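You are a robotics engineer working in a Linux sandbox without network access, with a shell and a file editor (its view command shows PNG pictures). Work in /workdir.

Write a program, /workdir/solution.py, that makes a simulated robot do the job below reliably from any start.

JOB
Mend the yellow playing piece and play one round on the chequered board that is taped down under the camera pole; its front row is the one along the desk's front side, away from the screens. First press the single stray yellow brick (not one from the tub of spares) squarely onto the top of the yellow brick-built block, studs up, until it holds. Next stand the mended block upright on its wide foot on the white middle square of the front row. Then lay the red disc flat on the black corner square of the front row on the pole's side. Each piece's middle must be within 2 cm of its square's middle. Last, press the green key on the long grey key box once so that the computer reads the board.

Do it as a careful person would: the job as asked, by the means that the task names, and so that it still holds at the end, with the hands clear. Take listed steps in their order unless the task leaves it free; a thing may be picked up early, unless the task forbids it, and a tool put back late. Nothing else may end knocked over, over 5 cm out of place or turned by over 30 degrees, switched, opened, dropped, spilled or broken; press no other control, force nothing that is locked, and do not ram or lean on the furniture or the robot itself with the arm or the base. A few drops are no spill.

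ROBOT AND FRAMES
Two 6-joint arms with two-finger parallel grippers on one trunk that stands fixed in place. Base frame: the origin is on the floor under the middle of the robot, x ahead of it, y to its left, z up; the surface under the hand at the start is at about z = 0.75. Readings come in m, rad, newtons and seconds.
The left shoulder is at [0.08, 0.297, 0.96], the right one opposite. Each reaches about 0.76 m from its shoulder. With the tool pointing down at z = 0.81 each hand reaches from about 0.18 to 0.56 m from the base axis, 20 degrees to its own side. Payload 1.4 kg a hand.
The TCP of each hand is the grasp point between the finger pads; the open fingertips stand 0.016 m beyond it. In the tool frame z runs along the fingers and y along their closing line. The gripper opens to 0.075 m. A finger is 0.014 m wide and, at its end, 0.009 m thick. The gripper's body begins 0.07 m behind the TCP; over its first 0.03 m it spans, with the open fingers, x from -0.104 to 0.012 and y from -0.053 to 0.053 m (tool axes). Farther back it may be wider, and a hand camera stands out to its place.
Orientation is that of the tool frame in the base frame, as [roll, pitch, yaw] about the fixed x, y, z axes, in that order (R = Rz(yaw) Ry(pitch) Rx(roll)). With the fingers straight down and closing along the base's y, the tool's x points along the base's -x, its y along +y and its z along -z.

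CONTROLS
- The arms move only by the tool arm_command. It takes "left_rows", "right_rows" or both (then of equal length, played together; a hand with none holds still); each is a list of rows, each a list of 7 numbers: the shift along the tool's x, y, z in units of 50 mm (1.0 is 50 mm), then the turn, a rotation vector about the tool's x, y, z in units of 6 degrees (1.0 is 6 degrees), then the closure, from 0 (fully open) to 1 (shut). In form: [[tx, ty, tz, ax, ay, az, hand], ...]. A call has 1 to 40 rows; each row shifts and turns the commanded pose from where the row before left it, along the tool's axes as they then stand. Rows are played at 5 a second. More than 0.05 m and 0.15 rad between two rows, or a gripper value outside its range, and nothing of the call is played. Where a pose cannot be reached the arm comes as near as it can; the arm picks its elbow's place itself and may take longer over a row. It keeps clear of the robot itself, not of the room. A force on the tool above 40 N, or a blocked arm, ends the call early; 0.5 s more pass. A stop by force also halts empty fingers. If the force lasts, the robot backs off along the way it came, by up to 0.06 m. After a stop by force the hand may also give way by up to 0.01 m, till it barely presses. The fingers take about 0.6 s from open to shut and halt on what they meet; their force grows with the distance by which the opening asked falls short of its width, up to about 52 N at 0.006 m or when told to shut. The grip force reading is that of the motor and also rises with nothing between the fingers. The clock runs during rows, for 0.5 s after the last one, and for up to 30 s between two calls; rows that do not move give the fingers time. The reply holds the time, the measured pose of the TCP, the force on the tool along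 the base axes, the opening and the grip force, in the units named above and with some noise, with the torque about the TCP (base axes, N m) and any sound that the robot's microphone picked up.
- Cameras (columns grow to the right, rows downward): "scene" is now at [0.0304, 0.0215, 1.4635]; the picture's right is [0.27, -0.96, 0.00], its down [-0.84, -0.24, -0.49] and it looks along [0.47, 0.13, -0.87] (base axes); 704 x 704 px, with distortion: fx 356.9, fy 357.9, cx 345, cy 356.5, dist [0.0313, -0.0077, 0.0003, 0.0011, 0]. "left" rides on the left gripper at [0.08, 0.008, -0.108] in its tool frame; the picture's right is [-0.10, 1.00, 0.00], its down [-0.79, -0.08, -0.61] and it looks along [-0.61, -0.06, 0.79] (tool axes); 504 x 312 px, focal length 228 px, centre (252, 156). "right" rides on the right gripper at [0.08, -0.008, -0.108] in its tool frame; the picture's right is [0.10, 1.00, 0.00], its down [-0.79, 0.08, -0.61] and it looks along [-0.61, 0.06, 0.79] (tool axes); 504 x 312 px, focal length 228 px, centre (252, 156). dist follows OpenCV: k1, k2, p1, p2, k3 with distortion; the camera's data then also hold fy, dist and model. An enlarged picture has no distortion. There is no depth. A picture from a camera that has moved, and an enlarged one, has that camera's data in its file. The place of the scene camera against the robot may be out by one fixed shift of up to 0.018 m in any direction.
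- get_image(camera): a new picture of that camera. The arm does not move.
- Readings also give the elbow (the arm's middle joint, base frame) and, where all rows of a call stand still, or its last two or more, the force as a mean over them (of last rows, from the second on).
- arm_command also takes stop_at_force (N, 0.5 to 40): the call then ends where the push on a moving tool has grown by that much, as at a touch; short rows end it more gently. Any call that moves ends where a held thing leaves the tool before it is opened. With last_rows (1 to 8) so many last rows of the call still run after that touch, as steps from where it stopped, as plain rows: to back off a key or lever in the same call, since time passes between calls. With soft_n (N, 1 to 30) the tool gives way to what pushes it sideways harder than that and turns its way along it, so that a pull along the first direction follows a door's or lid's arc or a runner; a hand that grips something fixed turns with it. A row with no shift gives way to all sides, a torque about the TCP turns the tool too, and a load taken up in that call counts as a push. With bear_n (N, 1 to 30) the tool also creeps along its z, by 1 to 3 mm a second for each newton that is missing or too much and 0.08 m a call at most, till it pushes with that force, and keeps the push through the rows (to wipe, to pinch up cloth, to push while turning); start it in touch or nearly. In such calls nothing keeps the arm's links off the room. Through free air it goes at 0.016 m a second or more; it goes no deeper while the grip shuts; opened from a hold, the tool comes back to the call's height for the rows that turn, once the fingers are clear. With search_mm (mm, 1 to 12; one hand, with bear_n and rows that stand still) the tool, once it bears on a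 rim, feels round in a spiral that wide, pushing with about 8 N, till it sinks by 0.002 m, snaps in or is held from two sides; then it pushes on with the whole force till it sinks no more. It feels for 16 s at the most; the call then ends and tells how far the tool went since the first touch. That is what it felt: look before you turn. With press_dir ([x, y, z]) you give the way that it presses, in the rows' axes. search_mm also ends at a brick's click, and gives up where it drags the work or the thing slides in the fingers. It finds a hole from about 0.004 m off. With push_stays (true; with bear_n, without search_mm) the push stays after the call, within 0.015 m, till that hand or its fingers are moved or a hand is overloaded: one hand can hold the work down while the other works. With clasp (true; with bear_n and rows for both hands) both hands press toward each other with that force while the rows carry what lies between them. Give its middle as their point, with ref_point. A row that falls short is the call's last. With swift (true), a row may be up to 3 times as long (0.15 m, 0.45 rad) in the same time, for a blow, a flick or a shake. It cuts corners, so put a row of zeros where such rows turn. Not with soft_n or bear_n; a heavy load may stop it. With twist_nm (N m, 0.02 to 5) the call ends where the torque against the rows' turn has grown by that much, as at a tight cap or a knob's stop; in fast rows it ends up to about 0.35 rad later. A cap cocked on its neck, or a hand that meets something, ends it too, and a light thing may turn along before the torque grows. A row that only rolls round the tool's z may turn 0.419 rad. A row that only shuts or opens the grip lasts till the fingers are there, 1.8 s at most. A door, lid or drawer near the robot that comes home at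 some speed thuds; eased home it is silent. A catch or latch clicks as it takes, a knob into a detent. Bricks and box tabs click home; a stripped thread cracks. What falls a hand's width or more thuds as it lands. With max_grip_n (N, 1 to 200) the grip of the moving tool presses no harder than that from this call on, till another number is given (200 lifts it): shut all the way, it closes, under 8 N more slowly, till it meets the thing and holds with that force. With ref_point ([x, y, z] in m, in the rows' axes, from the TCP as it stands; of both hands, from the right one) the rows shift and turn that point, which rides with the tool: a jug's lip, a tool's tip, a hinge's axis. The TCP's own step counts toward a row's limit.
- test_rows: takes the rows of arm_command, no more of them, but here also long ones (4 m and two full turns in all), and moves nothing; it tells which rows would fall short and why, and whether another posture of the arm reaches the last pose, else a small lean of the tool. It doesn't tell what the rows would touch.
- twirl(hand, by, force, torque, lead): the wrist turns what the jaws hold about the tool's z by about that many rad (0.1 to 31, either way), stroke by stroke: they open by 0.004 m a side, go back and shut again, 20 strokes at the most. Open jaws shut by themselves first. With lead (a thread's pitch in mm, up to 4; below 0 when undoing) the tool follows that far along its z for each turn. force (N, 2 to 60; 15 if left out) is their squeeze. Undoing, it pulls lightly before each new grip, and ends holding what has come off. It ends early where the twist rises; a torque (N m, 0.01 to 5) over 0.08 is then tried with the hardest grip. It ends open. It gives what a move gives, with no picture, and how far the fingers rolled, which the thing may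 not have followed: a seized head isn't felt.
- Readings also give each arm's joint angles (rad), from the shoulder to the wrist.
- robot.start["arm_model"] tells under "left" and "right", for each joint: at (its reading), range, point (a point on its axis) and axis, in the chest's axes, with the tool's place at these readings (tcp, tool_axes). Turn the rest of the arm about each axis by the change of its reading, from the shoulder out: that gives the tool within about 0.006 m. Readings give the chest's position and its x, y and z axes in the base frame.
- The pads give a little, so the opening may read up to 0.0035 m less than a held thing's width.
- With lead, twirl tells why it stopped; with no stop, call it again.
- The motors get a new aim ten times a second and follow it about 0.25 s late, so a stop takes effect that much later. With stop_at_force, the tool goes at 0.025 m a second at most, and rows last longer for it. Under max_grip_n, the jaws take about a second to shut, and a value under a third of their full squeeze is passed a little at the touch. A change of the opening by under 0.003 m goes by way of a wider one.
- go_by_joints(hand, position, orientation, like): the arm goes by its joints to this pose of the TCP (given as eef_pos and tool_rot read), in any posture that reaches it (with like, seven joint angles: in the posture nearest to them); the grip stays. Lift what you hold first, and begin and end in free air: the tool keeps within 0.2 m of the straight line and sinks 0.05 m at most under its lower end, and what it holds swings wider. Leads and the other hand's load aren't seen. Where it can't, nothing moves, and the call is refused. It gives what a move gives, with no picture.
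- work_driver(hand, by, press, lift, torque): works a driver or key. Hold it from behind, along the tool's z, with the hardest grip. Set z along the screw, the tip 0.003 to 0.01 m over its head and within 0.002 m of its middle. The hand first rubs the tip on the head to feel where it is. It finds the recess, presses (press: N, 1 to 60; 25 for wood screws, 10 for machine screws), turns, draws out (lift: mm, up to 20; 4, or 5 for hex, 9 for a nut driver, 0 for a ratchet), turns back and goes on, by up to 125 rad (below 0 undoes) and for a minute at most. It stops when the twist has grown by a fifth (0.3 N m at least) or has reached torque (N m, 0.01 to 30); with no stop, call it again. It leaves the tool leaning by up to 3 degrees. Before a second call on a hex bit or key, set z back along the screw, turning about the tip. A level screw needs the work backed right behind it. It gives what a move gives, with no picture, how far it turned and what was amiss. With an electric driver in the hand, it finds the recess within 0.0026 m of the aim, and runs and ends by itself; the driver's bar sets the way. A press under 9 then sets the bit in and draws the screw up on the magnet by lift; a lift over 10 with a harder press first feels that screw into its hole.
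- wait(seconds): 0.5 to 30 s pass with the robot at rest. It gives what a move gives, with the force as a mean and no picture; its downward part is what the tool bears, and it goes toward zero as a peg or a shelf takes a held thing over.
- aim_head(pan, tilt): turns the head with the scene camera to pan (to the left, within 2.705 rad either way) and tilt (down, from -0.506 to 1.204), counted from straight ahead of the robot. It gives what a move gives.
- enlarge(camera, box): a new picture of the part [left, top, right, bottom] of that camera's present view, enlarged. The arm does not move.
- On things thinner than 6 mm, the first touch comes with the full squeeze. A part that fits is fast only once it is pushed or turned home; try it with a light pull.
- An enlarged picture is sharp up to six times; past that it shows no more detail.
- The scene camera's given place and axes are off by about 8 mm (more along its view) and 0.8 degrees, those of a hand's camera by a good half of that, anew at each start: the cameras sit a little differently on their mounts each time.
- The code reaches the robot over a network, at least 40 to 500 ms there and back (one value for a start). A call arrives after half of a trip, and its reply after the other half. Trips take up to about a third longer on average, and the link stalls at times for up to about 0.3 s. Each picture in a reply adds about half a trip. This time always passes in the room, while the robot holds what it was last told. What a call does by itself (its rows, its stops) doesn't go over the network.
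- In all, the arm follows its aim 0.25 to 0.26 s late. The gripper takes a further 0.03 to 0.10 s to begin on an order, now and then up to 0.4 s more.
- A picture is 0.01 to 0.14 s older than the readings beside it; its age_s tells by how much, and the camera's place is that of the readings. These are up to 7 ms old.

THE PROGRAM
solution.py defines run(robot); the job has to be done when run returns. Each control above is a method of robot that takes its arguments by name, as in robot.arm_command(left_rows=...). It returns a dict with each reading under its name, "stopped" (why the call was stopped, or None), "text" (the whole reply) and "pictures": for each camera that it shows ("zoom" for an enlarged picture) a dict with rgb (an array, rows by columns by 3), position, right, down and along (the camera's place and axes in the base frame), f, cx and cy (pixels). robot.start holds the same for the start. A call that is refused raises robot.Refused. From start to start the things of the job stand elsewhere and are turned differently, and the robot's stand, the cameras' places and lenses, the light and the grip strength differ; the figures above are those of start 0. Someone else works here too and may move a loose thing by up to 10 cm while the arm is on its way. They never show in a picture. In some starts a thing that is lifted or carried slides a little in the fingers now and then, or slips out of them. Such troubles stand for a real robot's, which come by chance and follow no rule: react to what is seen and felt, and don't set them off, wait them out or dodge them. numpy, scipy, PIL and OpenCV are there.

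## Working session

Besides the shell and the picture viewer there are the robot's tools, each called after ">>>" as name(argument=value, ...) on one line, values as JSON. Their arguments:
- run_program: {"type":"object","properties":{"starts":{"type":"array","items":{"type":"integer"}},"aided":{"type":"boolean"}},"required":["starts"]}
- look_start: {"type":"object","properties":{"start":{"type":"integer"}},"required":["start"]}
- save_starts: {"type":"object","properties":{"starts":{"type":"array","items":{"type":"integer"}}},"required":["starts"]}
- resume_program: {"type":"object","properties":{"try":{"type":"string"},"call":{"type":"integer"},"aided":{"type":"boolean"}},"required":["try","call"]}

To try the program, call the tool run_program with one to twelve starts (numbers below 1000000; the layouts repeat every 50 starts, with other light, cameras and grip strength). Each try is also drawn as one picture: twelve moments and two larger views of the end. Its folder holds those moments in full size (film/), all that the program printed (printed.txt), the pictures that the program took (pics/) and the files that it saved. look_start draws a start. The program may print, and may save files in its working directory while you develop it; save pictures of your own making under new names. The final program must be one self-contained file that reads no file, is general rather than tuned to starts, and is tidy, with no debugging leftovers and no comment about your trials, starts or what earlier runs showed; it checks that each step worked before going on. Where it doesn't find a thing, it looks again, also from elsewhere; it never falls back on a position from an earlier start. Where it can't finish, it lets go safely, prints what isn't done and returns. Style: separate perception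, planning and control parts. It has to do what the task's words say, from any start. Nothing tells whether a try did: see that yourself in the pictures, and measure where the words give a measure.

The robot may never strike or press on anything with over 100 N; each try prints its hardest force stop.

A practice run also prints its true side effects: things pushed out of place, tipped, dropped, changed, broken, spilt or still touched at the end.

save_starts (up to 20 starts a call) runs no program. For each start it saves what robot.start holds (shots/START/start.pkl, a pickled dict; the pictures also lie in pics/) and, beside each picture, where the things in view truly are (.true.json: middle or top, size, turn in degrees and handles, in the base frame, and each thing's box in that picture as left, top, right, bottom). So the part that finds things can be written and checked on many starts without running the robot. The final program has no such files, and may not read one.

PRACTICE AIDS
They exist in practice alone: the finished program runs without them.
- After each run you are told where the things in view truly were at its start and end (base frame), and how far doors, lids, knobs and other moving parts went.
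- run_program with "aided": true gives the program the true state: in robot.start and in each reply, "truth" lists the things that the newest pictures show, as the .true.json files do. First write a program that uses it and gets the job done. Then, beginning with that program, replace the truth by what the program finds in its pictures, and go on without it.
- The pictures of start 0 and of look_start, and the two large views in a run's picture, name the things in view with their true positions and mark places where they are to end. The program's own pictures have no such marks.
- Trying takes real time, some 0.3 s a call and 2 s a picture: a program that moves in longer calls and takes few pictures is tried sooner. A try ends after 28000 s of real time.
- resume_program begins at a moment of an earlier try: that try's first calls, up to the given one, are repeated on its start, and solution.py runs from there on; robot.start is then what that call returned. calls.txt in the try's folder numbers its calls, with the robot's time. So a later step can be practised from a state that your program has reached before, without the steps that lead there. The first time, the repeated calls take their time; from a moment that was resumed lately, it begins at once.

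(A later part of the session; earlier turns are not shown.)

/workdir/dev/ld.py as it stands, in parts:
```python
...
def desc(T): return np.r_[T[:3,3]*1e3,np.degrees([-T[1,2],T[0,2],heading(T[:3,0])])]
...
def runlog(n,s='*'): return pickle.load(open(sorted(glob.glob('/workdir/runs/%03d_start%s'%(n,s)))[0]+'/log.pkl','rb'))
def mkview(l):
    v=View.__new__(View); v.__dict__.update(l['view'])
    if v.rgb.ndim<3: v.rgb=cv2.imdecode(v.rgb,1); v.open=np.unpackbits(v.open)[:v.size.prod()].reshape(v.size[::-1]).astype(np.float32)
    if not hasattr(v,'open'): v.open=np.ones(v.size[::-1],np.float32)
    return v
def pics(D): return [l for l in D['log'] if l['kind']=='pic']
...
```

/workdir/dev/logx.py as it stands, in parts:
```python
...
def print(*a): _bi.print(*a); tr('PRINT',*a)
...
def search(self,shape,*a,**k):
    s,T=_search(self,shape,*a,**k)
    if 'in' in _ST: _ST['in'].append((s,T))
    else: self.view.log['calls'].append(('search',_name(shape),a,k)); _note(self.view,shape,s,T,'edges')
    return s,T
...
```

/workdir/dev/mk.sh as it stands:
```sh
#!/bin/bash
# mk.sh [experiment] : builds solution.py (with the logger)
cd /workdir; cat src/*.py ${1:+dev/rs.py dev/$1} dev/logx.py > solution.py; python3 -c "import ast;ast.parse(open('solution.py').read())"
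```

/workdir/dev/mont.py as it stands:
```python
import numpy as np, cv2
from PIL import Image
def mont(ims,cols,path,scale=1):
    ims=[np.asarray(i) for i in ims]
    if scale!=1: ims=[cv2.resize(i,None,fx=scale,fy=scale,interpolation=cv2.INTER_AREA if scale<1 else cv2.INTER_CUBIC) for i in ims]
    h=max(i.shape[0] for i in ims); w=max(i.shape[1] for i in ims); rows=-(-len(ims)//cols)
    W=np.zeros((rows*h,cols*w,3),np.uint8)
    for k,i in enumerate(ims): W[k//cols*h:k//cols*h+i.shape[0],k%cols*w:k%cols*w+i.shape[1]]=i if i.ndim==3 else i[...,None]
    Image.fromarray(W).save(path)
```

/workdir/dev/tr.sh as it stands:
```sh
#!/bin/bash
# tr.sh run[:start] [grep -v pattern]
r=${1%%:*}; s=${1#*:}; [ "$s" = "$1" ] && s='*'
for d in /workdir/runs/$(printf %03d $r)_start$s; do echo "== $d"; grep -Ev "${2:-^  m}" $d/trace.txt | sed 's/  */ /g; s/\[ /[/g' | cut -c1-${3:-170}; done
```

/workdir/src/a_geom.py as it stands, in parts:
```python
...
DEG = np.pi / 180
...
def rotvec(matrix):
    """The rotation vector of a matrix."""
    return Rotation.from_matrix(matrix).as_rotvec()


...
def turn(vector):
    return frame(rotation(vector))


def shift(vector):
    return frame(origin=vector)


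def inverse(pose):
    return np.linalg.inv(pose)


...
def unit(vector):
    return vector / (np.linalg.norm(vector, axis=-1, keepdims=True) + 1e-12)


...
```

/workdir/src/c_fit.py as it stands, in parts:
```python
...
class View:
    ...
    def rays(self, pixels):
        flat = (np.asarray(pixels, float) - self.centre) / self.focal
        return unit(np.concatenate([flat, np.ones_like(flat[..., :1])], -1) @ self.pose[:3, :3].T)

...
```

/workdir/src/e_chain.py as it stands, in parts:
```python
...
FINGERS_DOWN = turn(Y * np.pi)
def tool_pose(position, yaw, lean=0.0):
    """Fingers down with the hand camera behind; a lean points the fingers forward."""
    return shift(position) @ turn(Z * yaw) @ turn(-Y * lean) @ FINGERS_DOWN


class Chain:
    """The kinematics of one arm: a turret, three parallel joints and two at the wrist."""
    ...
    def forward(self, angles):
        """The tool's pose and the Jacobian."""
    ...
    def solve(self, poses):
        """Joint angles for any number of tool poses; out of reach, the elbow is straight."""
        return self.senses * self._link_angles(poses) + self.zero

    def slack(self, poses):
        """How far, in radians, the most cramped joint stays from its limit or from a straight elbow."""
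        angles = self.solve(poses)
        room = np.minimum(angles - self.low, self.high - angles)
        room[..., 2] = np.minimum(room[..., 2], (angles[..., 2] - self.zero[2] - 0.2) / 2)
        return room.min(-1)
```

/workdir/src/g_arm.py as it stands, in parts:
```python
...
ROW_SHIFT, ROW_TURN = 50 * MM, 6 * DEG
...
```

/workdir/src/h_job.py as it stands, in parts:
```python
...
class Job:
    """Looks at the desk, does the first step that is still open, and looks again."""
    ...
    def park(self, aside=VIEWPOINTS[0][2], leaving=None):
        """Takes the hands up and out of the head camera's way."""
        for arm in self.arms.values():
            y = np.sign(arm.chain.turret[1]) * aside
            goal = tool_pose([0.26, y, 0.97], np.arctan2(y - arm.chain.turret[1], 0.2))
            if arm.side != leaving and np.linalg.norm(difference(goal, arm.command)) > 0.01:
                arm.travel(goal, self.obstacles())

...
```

View /workdir/dev/m1.png

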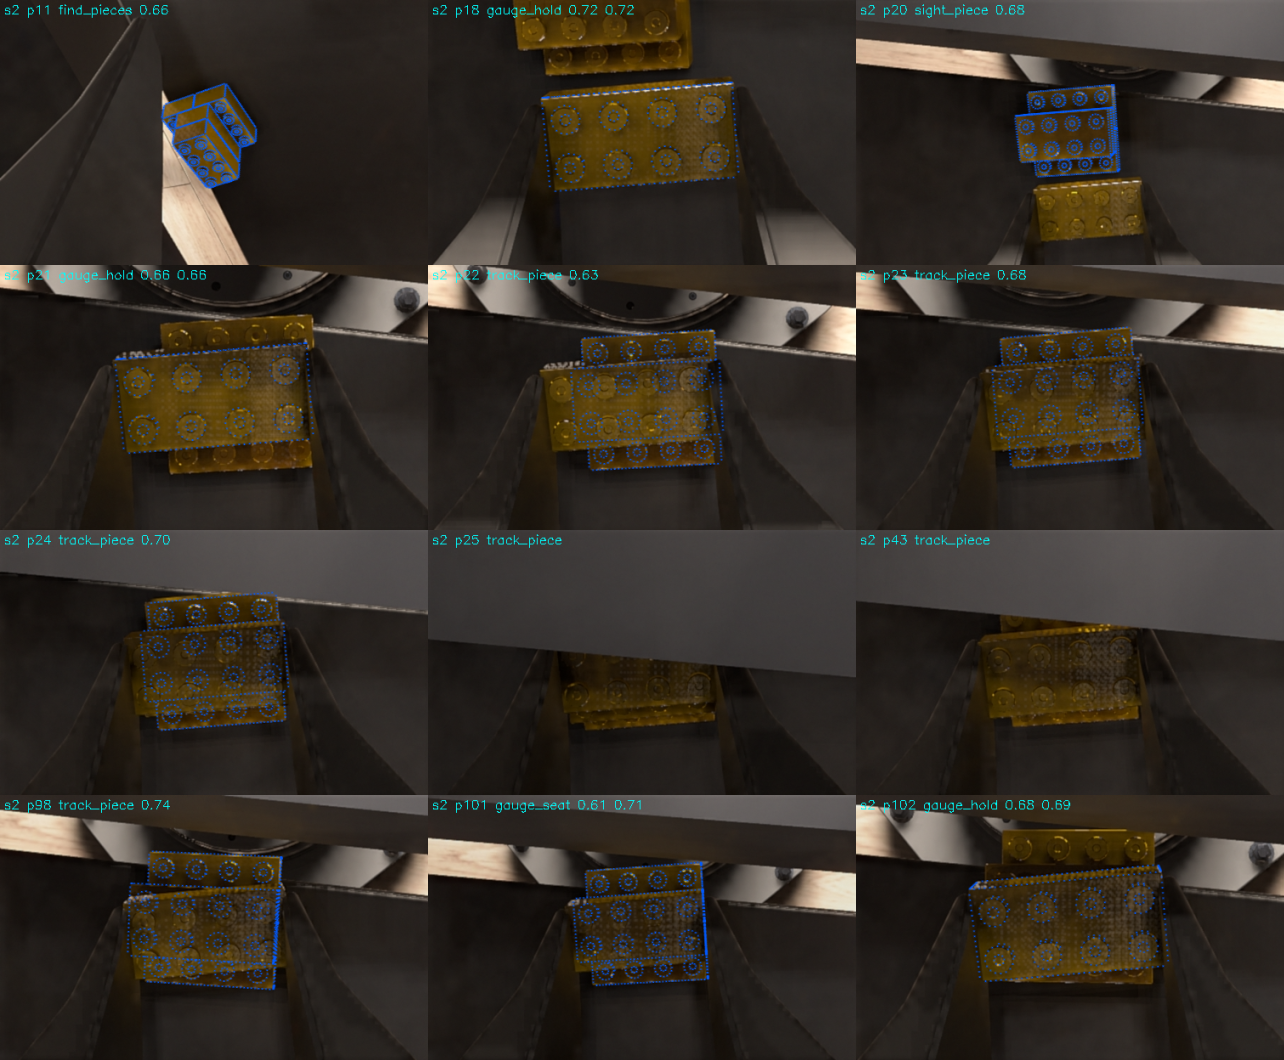

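```bash
cd /workdir; python3 dev/w.py 23:2 112,120,121,122,123,124 3 0.85 n; dev/tr.sh 23:2 'zzzz' 200 | awk '/p120 sight/{f=1} f' | head -24; cat dev/ld.py; cat dev/lay.py; python3 dev/lay.py 2>/dev/null | head -50
```

```text
 p120 sight_piece e112 o0.83 up1.0 BLOCK 0.68 [175. 54.8 760.1 -1.4 1.3 93.9]
 m350 r pick_up<pick_up t592 [179.9 54.3 845.3] lag [-0.2 1.5 5. ] F-1.0 op45.8 
 m351 r run_in<pick_up t593 [181.9 59.4 824.9] lag [-1.8 -1.5 -4.5] F2.1 op45.8 
 m352 r run_in<pick_up t596 [181.1 57.4 813.4] lag [-2.7 -2.5 -6.5] F1.9 op45.8 
 m353 r run_in<pick_up t598 [181.1 56.5 813.7] lag [-3.6 -2.7 -8.9] F1.0 op45.8 
 p121 track_piece e143 o0.80 up1.0 BLOCK 0.71 [175.1 56.3 758.2 -1.5 1.1 94.1]
 m355 r sink<pick_up t601 [180.3 57. 789.8] lag [-2.8 -3.2 -10.2] F1.7 op45.8 
 p122 track_piece e135 o0.80 up1.0 BLOCK 0.70 [175.1 57.4 757.5 -1.6 0.8 94. ]
 m357 r sink<pick_up t602 [180.3 57.1 788.1] lag [-2.8 -3.3 -10.5] F2.0 op45.8 
 m358 r set_opening<pick_up t605 [180.3 57.4 787.6] lag [-2.8 -3.6 -10. ] F1.2 op31.4 
 m359 r rise<pick_up t607 [180.9 56. 824.8] lag [-0.6 1.4 2.8] F-2.9 op31.4 pop, thud, thud
 p123 gauge_hold edges BLOCK 0.60 [175.7 54.5 793.8 -2.3 0.9 94.2]
 p123 gauge_hold edges BLOCK 0.62 [175.7 54.5 793.8 -1.3 1. 94.2]
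gauge_hold [11.9 -0.2 -29.1 -0. -29.4 90. ]
 m361 r travel<carry_over t612 [328.9 55.9 813.9] lag [-0.8 -0.4 2.2] F-1.6 op31.4 
 p124 gauge_hold edges BLOCK 0.56 [325.9 59.6 783.4 -0.6 0.4 31.1]
 p124 gauge_hold edges BLOCK 0.56 [325.9 59.6 783.4 -0.6 0.4 31.1]
gauge_hold [11.6 -0.5 -28.6 -0. -29.5 90. ]
 m363 r run_in<set_down t614 [330.1 56.8 813. ] lag [-2.5 -1.6 -0.4] F-1.0 op31.4 
 m364 r run_in<set_down t616 [330.3 56.6 815.5] lag [-4.3 -2.6 -9.4] F1.2 op31.4 
 m365 r run_in<set_down t619 [328.4 55.6 808.5] lag [-4.3 -2.7 -11.5] F1.6 op31.4 
 m366 r sink<touch_down t620 [328.4 57.4 801.6] lag [-4.3 -4.5 -12.6] F2.1 op31.4 
 m367 r sink<touch_down t622 [328.3 57.4 798.7] lag [-4.2 -4.5 -11.7] F2.1 op31.4 
 m368 r sink<touch_down t623 [328.1 57.3 796.5] lag [-4. -4.4 -11.5] F1.8 op31.4 
import sys,pickle,glob,time; sys.path.insert(0,'/workdir/dev')
exec(''.join(open(f).read() for f in sorted(glob.glob('/workdir/src/*.py'))))
from mont import mont; from lay import layout
np.set_printoptions(precision=1,suppress=True,linewidth=220)
def desc(T): return np.r_[T[:3,3]*1e3,np.degrees([-T[1,2],T[0,2],heading(T[:3,0])])]
def mmdeg(d): return np.r_[d[:3]*1e3,np.degrees(d[3:])]
def start(i): return pickle.load(open(f'/workdir/shots/{i}/start.pkl','rb'))
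def runlog(n,s='*'): return pickle.load(open(sorted(glob.glob('/workdir/runs/%03d_start%s'%(n,s)))[0]+'/log.pkl','rb'))
def mkview(l):
    v=View.__new__(View); v.__dict__.update(l['view'])
    if v.rgb.ndim<3: v.rgb=cv2.imdecode(v.rgb,1); v.open=np.unpackbits(v.open)[:v.size.prod()].reshape(v.size[::-1]).astype(np.float32)
    if not hasattr(v,'open'): v.open=np.ones(v.size[::-1],np.float32)
    return v
def pics(D): return [l for l in D['log'] if l['kind']=='pic']
def over(v,S,T,s=1.0,im=None):
    im=cv2.resize(v.rgb,None,fx=s,fy=s,interpolation=cv2.INTER_CUBIC) if im is None else im
    for u in v.project(apply(T,S.visible_edges(T,v.origin)[0])): cv2.circle(im,tuple(np.round(((u+.5)*s-.5)*16).astype(int)),8,(255,0,255),-1,cv2.LINE_AA,4)
    return im
import json,glob,numpy as np
def layout(i):
    T={}
    for f in glob.glob(f'/workdir/shots/{i}/pics/*.true.json'):
        for t in json.load(open(f))['things']: T[t['name']]=t
    return T
if __name__=='__main__':
  for i in range(40):
    T=layout(i); c=lambda n:np.array(T[n].get('centre',T[n].get('top')))[:2]*1e3 if n in T else np.array([np.nan]*2)
    r=lambda p,s:np.hypot(p[0]-60,p[1]-300*s)
    b,k,d,q=c('top brick'),c('middle brick'),c('disc'),c('front centre square'); q2=c('front right square')
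    print('%2d brick %3.0f %4.0f r%3.0f | block %3.0f %4.0f y%4.0f r%3.0f/%3.0f | disc %3.0f %4.0f r%3.0f/%3.0f | sq %3.0f %4.0f r%3.0f/%3.0f  r%3.0f/%3.0f | bk %3.0f kd %3.0f'%(i,*b,r(b,1),*k,T['middle brick']['yaw'],r(k,1),r(k,-1),*d,r(d,1),r(d,-1),*q,r(q,1),r(q,-1),r(q2,1),r(q2,-1),np.linalg.norm(b-k),np.linalg.norm(k-d)))
 0 brick 270  230 r221 | block 296  117 y 129 r299/479 | disc 254   31 r332/384 | sq 479  163 r441/624  r462/583 | bk 116 kd  96
 1 brick 270  230 r221 | block 368  158 y-154 r339/552 | disc 221  -52 r387/296 | sq 479  163 r441/624  r462/583 | bk 122 kd 256
 2 brick 320  180 r286 | block 187   55 y 100 r276/377 | disc 338 -135 r516/323 | sq 529  113 r505/625  r529/588 | bk 183 kd 243
 3 brick 320  230 r269 | block 264  198 y -85 r228/538 | disc 290 -208 r558/248 | sq 529  163 r489/659  r508/620 | bk  64 kd 407
 4 brick 370  230 r318 | block 322   -4 y  64 r401/395 | disc 386   -8 r448/438 | sq 579  163 r537/696  r554/658 | bk 239 kd  64
 5 brick 370  180 r332 | block 449    4 y-139 r489/494 | disc 425  -70 r520/431 | sq 579  113 r552/663  r574/629 | bk 193 kd  78
 6 brick 370  130 r354 | block 364   82 y  55 r374/488 | disc 333  -30 r428/384 | sq 579   63 r571/633  r597/602 | bk  48 kd 116
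 7 brick 270  180 r242 | block 274  119 y  59 r280/470 | disc 211  -46 r378/295 | sq 479  113 r459/588  r485/549 | bk  61 kd 177
 8 brick 320  130 r311 | block 401   35 y  83 r432/478 | disc 375  -52 r472/401 | sq 529   63 r525/593  r554/559 | bk 125 kd  91
 9 brick 320  130 r311 | block 276  -55 y-140 r416/327 | disc 291 -302 r645/231 | sq 529   63 r525/593  r554/559 | bk 190 kd 247
10 brick 320  130 r311 | block 248   31 y-116 r328/381 | disc 431 -277 r686/372 | sq 529   63 r525/593  r554/559 | bk 122 kd 358
11 brick 566  184 r519 | block 448  105 y-102 r434/561 | disc 316   76 r340/455 | sq 666  -12 r682/671  r666/617 | bk 142 kd 135
12 brick 270  130 r270 | block 339   13 y 179 r400/419 | disc 305 -185 r543/271 | sq 479   63 r481/554  r512/518 | bk 136 kd 201
13 brick 320  130 r311 | block 227  104 y -56 r257/437 | disc 219 -104 r434/252 | sq 529   63 r525/593  r554/559 | bk  97 kd 208
14 brick 320  180 r286 | block 378  158 y  58 r348/558 | disc 271 -103 r455/289 | sq 529  113 r505/625  r529/588 | bk  62 kd 282
15 brick 320  180 r286 | block 372  127 y 119 r357/529 | disc 375 -155 r553/347 | sq 529  113 r505/625  r529/588 | bk  74 kd 282
16 brick 320  230 r269 | block 260   23 y  58 r342/380 | disc 373 -100 r508/371 | sq 529  163 r489/659  r508/620 | bk 216 kd 167
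17 brick 320  180 r286 | block 236  126 y 166 r247/461 | disc 354 -123 r515/343 | sq 529  113 r505/625  r529/588 | bk 100 kd 276
18 brick 370  180 r332 | block 292  -41 y  87 r412/348 | disc 453 -168 r611/415 | sq 579  113 r552/663  r574/629 | bk 234 kd 205
19 brick 320  130 r311 | block 232  -44 y -89 r385/308 | disc 211 -139 r464/221 | sq 529   63 r525/593  r554/559 | bk 195 kd  97
20 brick 270  130 r270 | block 330  -52 y -55 r444/367 | disc 279 -218 r562/234 | sq 479   63 r481/554  r512/518 | bk 192 kd 174
21 brick 370  180 r332 | block 335   70 y -39 r359/461 | disc 285 -169 r520/260 | sq 579  113 r552/663  r574/629 | bk 115 kd 244
22 brick 320  180 r286 | block 233   75 y-175 r284/413 | disc 357  -11 r430/414 | sq 529  113 r505/625  r529/588 | bk 136 kd 151
23 brick 420  180 r379 | block 333  130 y-110 r322/509 | disc 345 -139 r523/327 | sq 629  113 r599/703  r620/671 | bk 100 kd 269
24 brick 566  184 r519 | block 451  239 y-158 r396/666 | disc 267  -77 r430/304 | sq 666  -12 r682/671  r666/617 | bk 127 kd 366
25 brick 370  180 r332 | block 286   71 y  24 r322/434 | disc 266  -74 r427/306 | sq 579  113 r552/663  r574/629 | bk 138 kd 146
26 brick 370  230 r318 | block 435   31 y-101 r462/500 | disc 332 -163 r537/305 | sq 579  163 r537/696  r554/658 | bk 209 kd 220
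27 brick 270  230 r221 | block 233  209 y -74 r195/538 | disc 269  -17 r380/352 | sq 479  163 r441/624  r462/583 | bk  43 kd 229
28 brick 320  180 r286 | block 407   23 y -99 r444/474 | disc 273 -164 r511/253 | sq 529  113 r505/625  r529/588 | bk 179 kd 230
29 brick 320  230 r269 | block 305   49 y -67 r351/426 | disc 365  -55 r468/391 | sq 529  163 r489/659  r508/620 | bk 182 kd 120
30 brick 320  180 r286 | block 249   27 y  37 r332/378 | disc 424  -50 r505/442 | sq 529  113 r505/625  r529/588 | bk 169 kd 191
31 brick 370  230 r318 | block 297   75 y -15 r327/444 | disc 367   33 r407/453 | sq 579  163 r537/696  r554/658 | bk 171 kd  82
32 brick 566  184 r519 | block 399  205 y 150 r352/608 | disc 489    1 r523/524 | sq 666  -12 r682/671  r666/617 | bk 168 kd 223
33 brick 320  230 r269 | block 261  193 y 130 r228/532 | disc 254  -37 r389/327 | sq 529  163 r489/659  r508/620 | bk  70 kd 230
34 brick 320  230 r269 | block 181   87 y 115 r245/405 | disc 334  -24 r424/389 | sq 529  163 r489/659  r508/620 | bk 199 kd 189
35 brick 320  180 r286 | block 370  -28 y  84 r451/412 | disc 261 -201 r540/224 | sq 529  113 r505/625  r529/588 | bk 214 kd 204
36 brick 270  230 r221 | block 363  143 y-117 r341/537 | disc 266 -168 r511/245 | sq 479  163 r441/624  r462/583 | bk 127 kd 326
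37 brick 370  180 r332 | block 335  -61 y-168 r454/364 | disc 434  -11 r486/473 | sq 579  113 r552/663  r574/629 | bk 244 kd 111
38 brick 370  130 r354 | block 238   -6 y  56 r354/344 | disc 315 -265 r620/257 | sq 579   63 r571/633  r597/602 | bk 190 kd 270
39 brick 370  180 r332 | block 276   87 y-112 r303/443 | disc 401 -151 r565/372 | sq 579  113 r552/663  r574/629 | bk 132 kd 269
```

View /workdir/dev/m1.png

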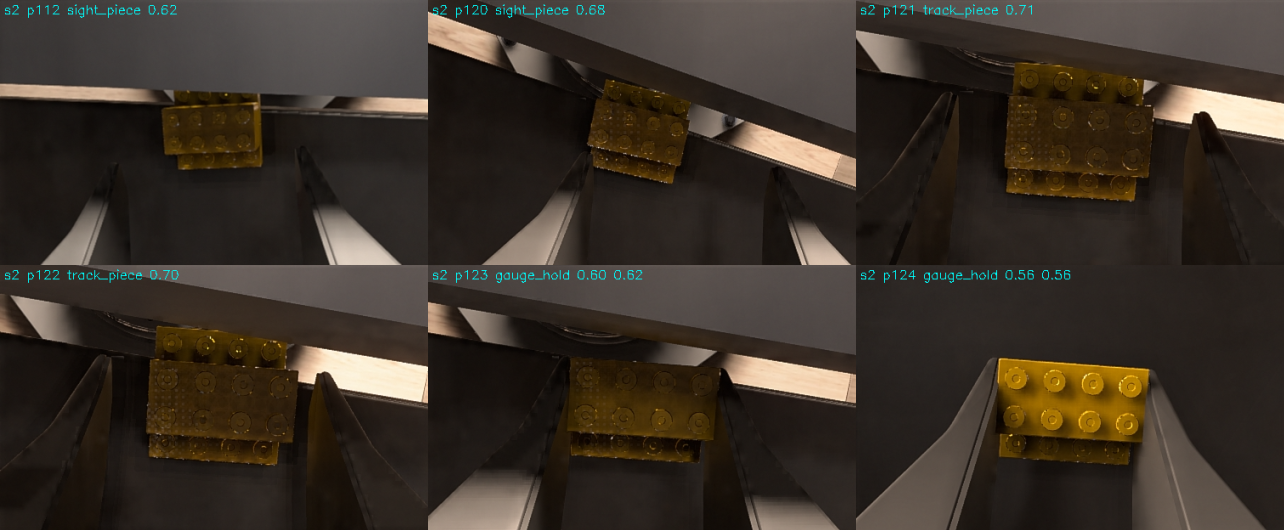

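```bash
cd /workdir; cat > dev/pl.py <<'E'
exec(open('/workdir/dev/ld.py').read())
D=runlog(23,2); P=pics(D)
true0=shift([.187,.055,.75])@turn(Z*100*DEG)
# montage scale .85 pixel coords of the plate's lower edge
E={20:((856-856,33),(1284-856,75)),112:((0,84),(427,101)),120:((0,5),(427,165)),121:((0,32),(427,102)),122:((0,38),(427,110))}
rows=[]
for k,(a,b) in E.items():
    l=P[k]; v=mkview(l); f=max(l['fits'],key=lambda f:f[0]); T=f[1]
    tr=true0 if k<100 else shift([.178,.056,.75])@turn(Z*96*DEG)
    C=tr@inverse(T)@v.pose
    w=copy.copy(v); w.pose=C; w.origin=C[:3,3]
    r=w.rays(np.array([a,b])/.85); n=unit(np.cross(r[0],r[1]))
    print(k,'cam',C[:3,3]*1e3,'read',v.origin*1e3,'n',n*100,'x at z .86,.875,.89',[round(1e3*(n@C[:3,3]-n[1]*C[1,3]-n[2]*z)/n[0]) for z in(.86,.875,.89)])
for k in (22,23,24,25,43): print(k,mkview(P[k]).origin*1e3,desc(P[k]['tool']@FINGERS_DOWN))
E
python3 dev/pl.py; cat dev/t5.py
```

```text
20 cam [171.8  87.3 945.5] read [183.1  78.1 953.2] n [99.8 -1.1 -6.4] x at z .86,.875,.89 [166, 167, 168]
112 cam [165.5  81.1 962.2] read [173.8  80.3 973.1] n [100.    0.7   0.3] x at z .86,.875,.89 [166, 166, 166]
120 cam [175.   58.6 964.8] read [176.9  62.9 974.7] n [99.8 -1.2 -6.4] x at z .86,.875,.89 [168, 169, 170]
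121 cam [170.   46.8 937.1] read [170.5  52.2 945.6] n [99.9  2.2 -4. ] x at z .86,.875,.89 [167, 168, 168]
122 cam [170.8  46.7 914. ] read [169.8  53.  921.8] n [99.9  1.8 -4. ] x at z .86,.875,.89 [169, 169, 170]
22 [190.7  52.5 950.7] [196.4  61.6 815.8  -3.8  32.9  20.5]
23 [182.4  50.4 945.6] [194.7  64.1 811.5  -1.2  30.7  19.5]
24 [169.9  50.1 941.8] [192.   64.  809.   -1.   27.1  18.6]
25 [158.3  52.2 935.2] [189.1  65.1 804.1  -1.1  23.8  17.4]
43 [164.6  59.4 939.8] [190.3  66.4 807.1  -3.5  25.8  16.7]
exec(open('/workdir/dev/ld.py').read())
def scene(i):
    T=layout(i); c=lambda n:np.array(T[n].get('centre',T[n].get('top')),float); yaw=lambda n:turn(Z*T[n]['yaw']*DEG)
    at=lambda n,z:shift([*c(n)[:2],z])
    board=at('front centre square',BOARD_LEVEL)@yaw('front centre square')@turn(Z*np.pi/2)@shift(X*SQUARE[0])
    keys=at('read key',KEY_BOX_LEVEL)@yaw('front centre square') if 'read key' in T else board@shift([-0.039,-0.307,0.027])@turn(-Z*np.pi/2)
    return board,keys,{BRICK:at('top brick',.75)@yaw('top brick'),BLOCK:at('middle brick',.75)@yaw('middle brick'),DISC:at('disc',.75)}
if __name__=='__main__':
  for i in range(40):
    S=start(i); ch={s:Chain(S,s) for s in('left','right')}; board,keys,P=scene(i)
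    J=Job.__new__(Job); J.chains=ch; J.board=board; J.keys=keys; J.pole=np.array([0,-0.145,0]); J.pieces=P; J.tried=defaultdict(list)
    o='%2d'%i
    def show(t,p): 
        return ' | %s %.2f w%.0f l%.0f'%(t.side[0],t.merit,t.grasp.width*1e3,t.grasp.lean/DEG) if t else ' | NONE'
    t=J.plan(BRICK,*goals_on_block(P[BLOCK]),BLOCK); o+=show(t,P[BRICK]); low=t is None or t.merit<0.9
    if low: o+=' [stage'+show(J.plan(BLOCK,*goals_on_desk(BLOCK,J.free_spots(BLOCK))),P[BLOCK])+']'
    P[MENDED]=P.pop(BLOCK); P.pop(BRICK)
    for piece in (MENDED,DISC):
        apart=-Y*(1 if piece is DISC else -1); offs=np.array([3 * apart, 3 * apart - 6 * X, 6 * apart]) * MM
        t=J.plan(piece,*goals_on_square(J.square(piece),offs)); o+=show(t,P[piece])
        if t is None or t.merit<0.9: low=True; o+=' [stage'+show(J.plan(piece,*goals_on_desk(piece,J.free_spots(piece))),P[piece])+']' 
        if t: P[piece]=t.goal
    m,s,tool=plan_key_press(ch,apply(keys,Z*KEY_HEIGHT),J.obstacles(KEYS)); low and print(o)
```

```bash
cd /workdir; grep -l test_rows dev/*.py; cat $(grep -l test_rows dev/*.py | tail -1); cat dev/rs.py; grep -h -A12 -i "test" runs/*/printed.txt | head -60
```

```text
dev/x5.py
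def run(robot):
    import pickle
    job=Job(robot); job.park(); out=[]
    for side,sg in (('left',1),('right',-1)):
      chain=Chain(robot.start,side)
      now=job.arms[side].command
      for z in (0.766,0.83,0.93) if side=='left' else (0.766,):
        for y in (-0.1,-0.03,0.04,0.11,0.18,0.25,0.32):
          for yaw in range(-180,180,30):
            g=tool_pose([0.36,sg*y,z],yaw*DEG)
            if chain.slack(g[None])[0]<0.02: continue
            a,b=chain.solve(now),chain.solve(g)
            P=[chain.forward(a+(b-a)*s)[0] for s in np.linspace(0,1,9)[1:-1]]+[g]+[shift(-X*0.007*k)@g for k in range(1,32)]
            rows=[];c=now
            for p in P:
                st=inverse(c)@p; rows.append([*(st[:3,3]/ROW_SHIFT),*(rotvec(st[:3,:3])/ROW_TURN),0.2]); c=p
            try: r=robot.test_rows(**{side+'_rows':np.array(rows).tolist()})
            except Exception as e: r={'text':'EXC '+str(e)}
            out.append((side,y*sg,z,yaw,P,{k:v for k,v in r.items() if k!='pictures'}))
    pickle.dump(out,open('tests.pkl','wb')); print(len(out))
# resume helper: restore(robot, run, start, time) -> link, arm, log pics
def restore(robot,n,s,t,side='left'):
    import pickle,glob,types
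    D=pickle.load(open(glob.glob('/workdir/runs/%03d_start%s'%(n,s))[0]+'/log.pkl','rb'))
    class R:
        start=D['start']
        def __getattr__(self,k): return getattr(robot,k)
    link=Link(R()); arm=Arm(link,side)
    for l in D['log']:
        if l['kind']=='move' and l['r']['time']<=t+0.01 and side+'_rows' in l['args']:
            for row in l['args'][side+'_rows']:
                arm.command=arm.command@frame(rotation(np.array(row[3:6])*ROW_TURN),np.array(row[:3])*ROW_SHIFT); arm.closure=row[6]
    link.act('wait',seconds=0.5)
    return link,arm,[l for l in D['log'] if l['kind']=='pic']
```

```bash
cd /workdir; cat > dev/x20.py <<'E'
def run(robot):
    import pickle,re
    job=Job(robot); job.park()
    for side,sg in (('left',1),('right',-1)):
      chain=Chain(robot.start,side); now=job.arms[side].command
      for z in (0.78,0.84):
       for lean in (-35,-30,-20,0):
        o=[]
        for yaw in (-45,-30,-15,0,15,25,35,45):
            g=tool_pose([0.30,0.085,z],yaw*DEG,lean*DEG)
            if chain.slack(g[None])[0]<0.02: o.append('  - '); continue
            a,b=chain.solve(now),chain.solve(g)
            P=[chain.forward(a+(b-a)*s)[0] for s in np.linspace(0,1,7)[1:-1]]+[g]+[shift(-X*(0.06+0.003*k))@g for k in range(0,33)]
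            rows=[];c=now
            for p in P:
                st=inverse(c)@p; rows.append([*(st[:3,3]/ROW_SHIFT),*(rotvec(st[:3,:3])/ROW_TURN),0.4]); c=p
            r=robot.test_rows(**{side+'_rows':np.array(rows).tolist()})
            if lean==-30 and yaw==25: print(r['text'][:600])
            m=re.search(r'[Rr]ows? (\d+)',r['text'])
            o.append('%4.0f'%(P[int(m.group(1))-1][0,3]*1e3) if m else ' all')
        print(side,z,lean,*o)
E
dev/mk.sh x20.py
```

```text
(no output)
```

>>> run_program(starts=[34])

```text
start 34: the program ran to its end; ended at 31 s after 92 calls; force stops 0; side effects: none; picture: runs/024_start34/film.png
truly, at the start (base frame, m): middle brick middle [0.181, 0.087, 0.774], turned 115.0 degrees; block middle [0.188, 0.09, 0.755], turned 115.0 degrees; front centre square top [0.529, 0.163, 0.753], turned -90.0 degrees; disc middle [0.334, -0.024, 0.753], turned 127.0 degrees; front right square top [0.529, 0.105, 0.753], turned -90.0 degrees; read key middle [0.549, -0.144, 0.782], slid to -0.0 (shut 0.0, open 0.002); top brick middle [0.32, 0.23, 0.755], turned -90.0 degrees; hint key middle [0.549, -0.178, 0.781], slid to -0.0 (shut 0.0, open 0.002); new key middle [0.549, -0.212, 0.781], slid to -0.0 (shut 0.0, open 0.002); key box middle [0.545, -0.22, 0.765], turned -90.0 degrees; save key middle [0.549, -0.246, 0.781], slid to -0.0 (shut 0.0, open 0.002); white wire middle [0.55, 0.501, 0.754]; level dial middle [0.547, -0.29, 0.788], turned to 0.0 degrees (shut 0.0, open 70.0); camera shutter middle [0.573, 0.141, 1.225], slid to 0.022 (shut 0.0, open 0.022); red wire middle [0.589, 0.518, 0.754]
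truly, at the end (base frame, m): middle brick middle [0.181, 0.087, 0.774], turned 115.0 degrees; front centre square top [0.529, 0.163, 0.753], turned -90.0 degrees; disc middle [0.334, -0.024, 0.753], turned 127.0 degrees; front right square top [0.529, 0.105, 0.753], turned -90.0 degrees; read key middle [0.549, -0.144, 0.782], slid to -0.0 (shut 0.0, open 0.002); top brick middle [0.32, 0.23, 0.755], turned -90.0 degrees; level dial middle [0.547, -0.29, 0.788], turned to 0.0 degrees (shut 0.0, open 70.0); save key middle [0.549, -0.246, 0.781], slid to -0.0 (shut 0.0, open 0.002); white wire middle [0.55, 0.501, 0.754]; new key middle [0.549, -0.212, 0.781], slid to -0.0 (shut 0.0, open 0.002); key box middle [0.545, -0.22, 0.765], turned -90.0 degrees; piece tray middle [0.575, -0.435, 0.761], turned -90.0 degrees; hint key middle [0.549, -0.178, 0.781], slid to -0.0 (shut 0.0, open 0.002); red wire middle [0.589, 0.518, 0.754]; kitchen scale middle [0.57, -0.62, 0.759], turned -90.0 degrees
truly, parts that move: read key slides from 0 (shut) to 2 (open) mm: -0 at the start, -0 to -0 on the way, -0 at the end; hint key slides from 0 (shut) to 2 (open) mm: -0 at the start, -0 to -0 on the way, -0 at the end; new key slides from 0 (shut) to 2 (open) mm: -0 at the start, -0 to -0 on the way, -0 at the end; save key slides from 0 (shut) to 2 (open) mm: -0 at the start, -0 to -0 on the way, -0 at the end; level dial turns from 0 (shut) to 70 (open) degrees: 0 at the start, 0 to 0 on the way, 0 at the end; camera shutter slides from 0 (shut) to 22 (open) mm: 22 at the start, 22 to 22 on the way, 22 at the end
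left 0.78 -35   -   186  174  162  174  183  189  198
left hand would fall short: row 26, 27, 28, 29, 30, 31, 32, 33, 34, 35, 36, 37, 38, 39 (row 26: the arm would meet the robot's body; short by 0.006 m and 0.0 rad; no clear posture reaches the last pose from here)
left 0.78 -30  198  186  174  162  174  183  192  198
left 0.78 -20  201  189  177  162  177  186  192  201
left 0.78 0  210  198  183  168  183  192  201  210
left 0.84 -35   -    -    -   174  186  192  198  201
left hand would fall short: row 23, 24, 25, 26, 27, 28, 29, 30, 31, 32, 33, 34, 35, 36, 37, 38, 39 (row 23: the arm would meet the robot's body; short by 0.005 m and 0.0 rad; no clear posture reaches the last pose from here)
left 0.84 -30   -    -   183  174  183  192  198  201
left 0.84 -20  201  192  183  171  183  189  195  201
left 0.84 0  204  192  180  168  180  189  198  204
right 0.78 -35  198  186   -    -    -    -    -    - 
right 0.78 -30  198  186  174   -    -    -    -    - 
right 0.78 -20  201  189  177  162   -    -    -    - 
right 0.78 0  210  198  183  168  183  192  201  210
right 0.84 -35  204  195   -    -    -    -    -    - 
right 0.84 -30  201  195   -    -    -    -    -    - 
right 0.84 -20  201  192  183   -    -    -    -    - 
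right 0.84 0  204  195  183  168  183  189  198  204
```

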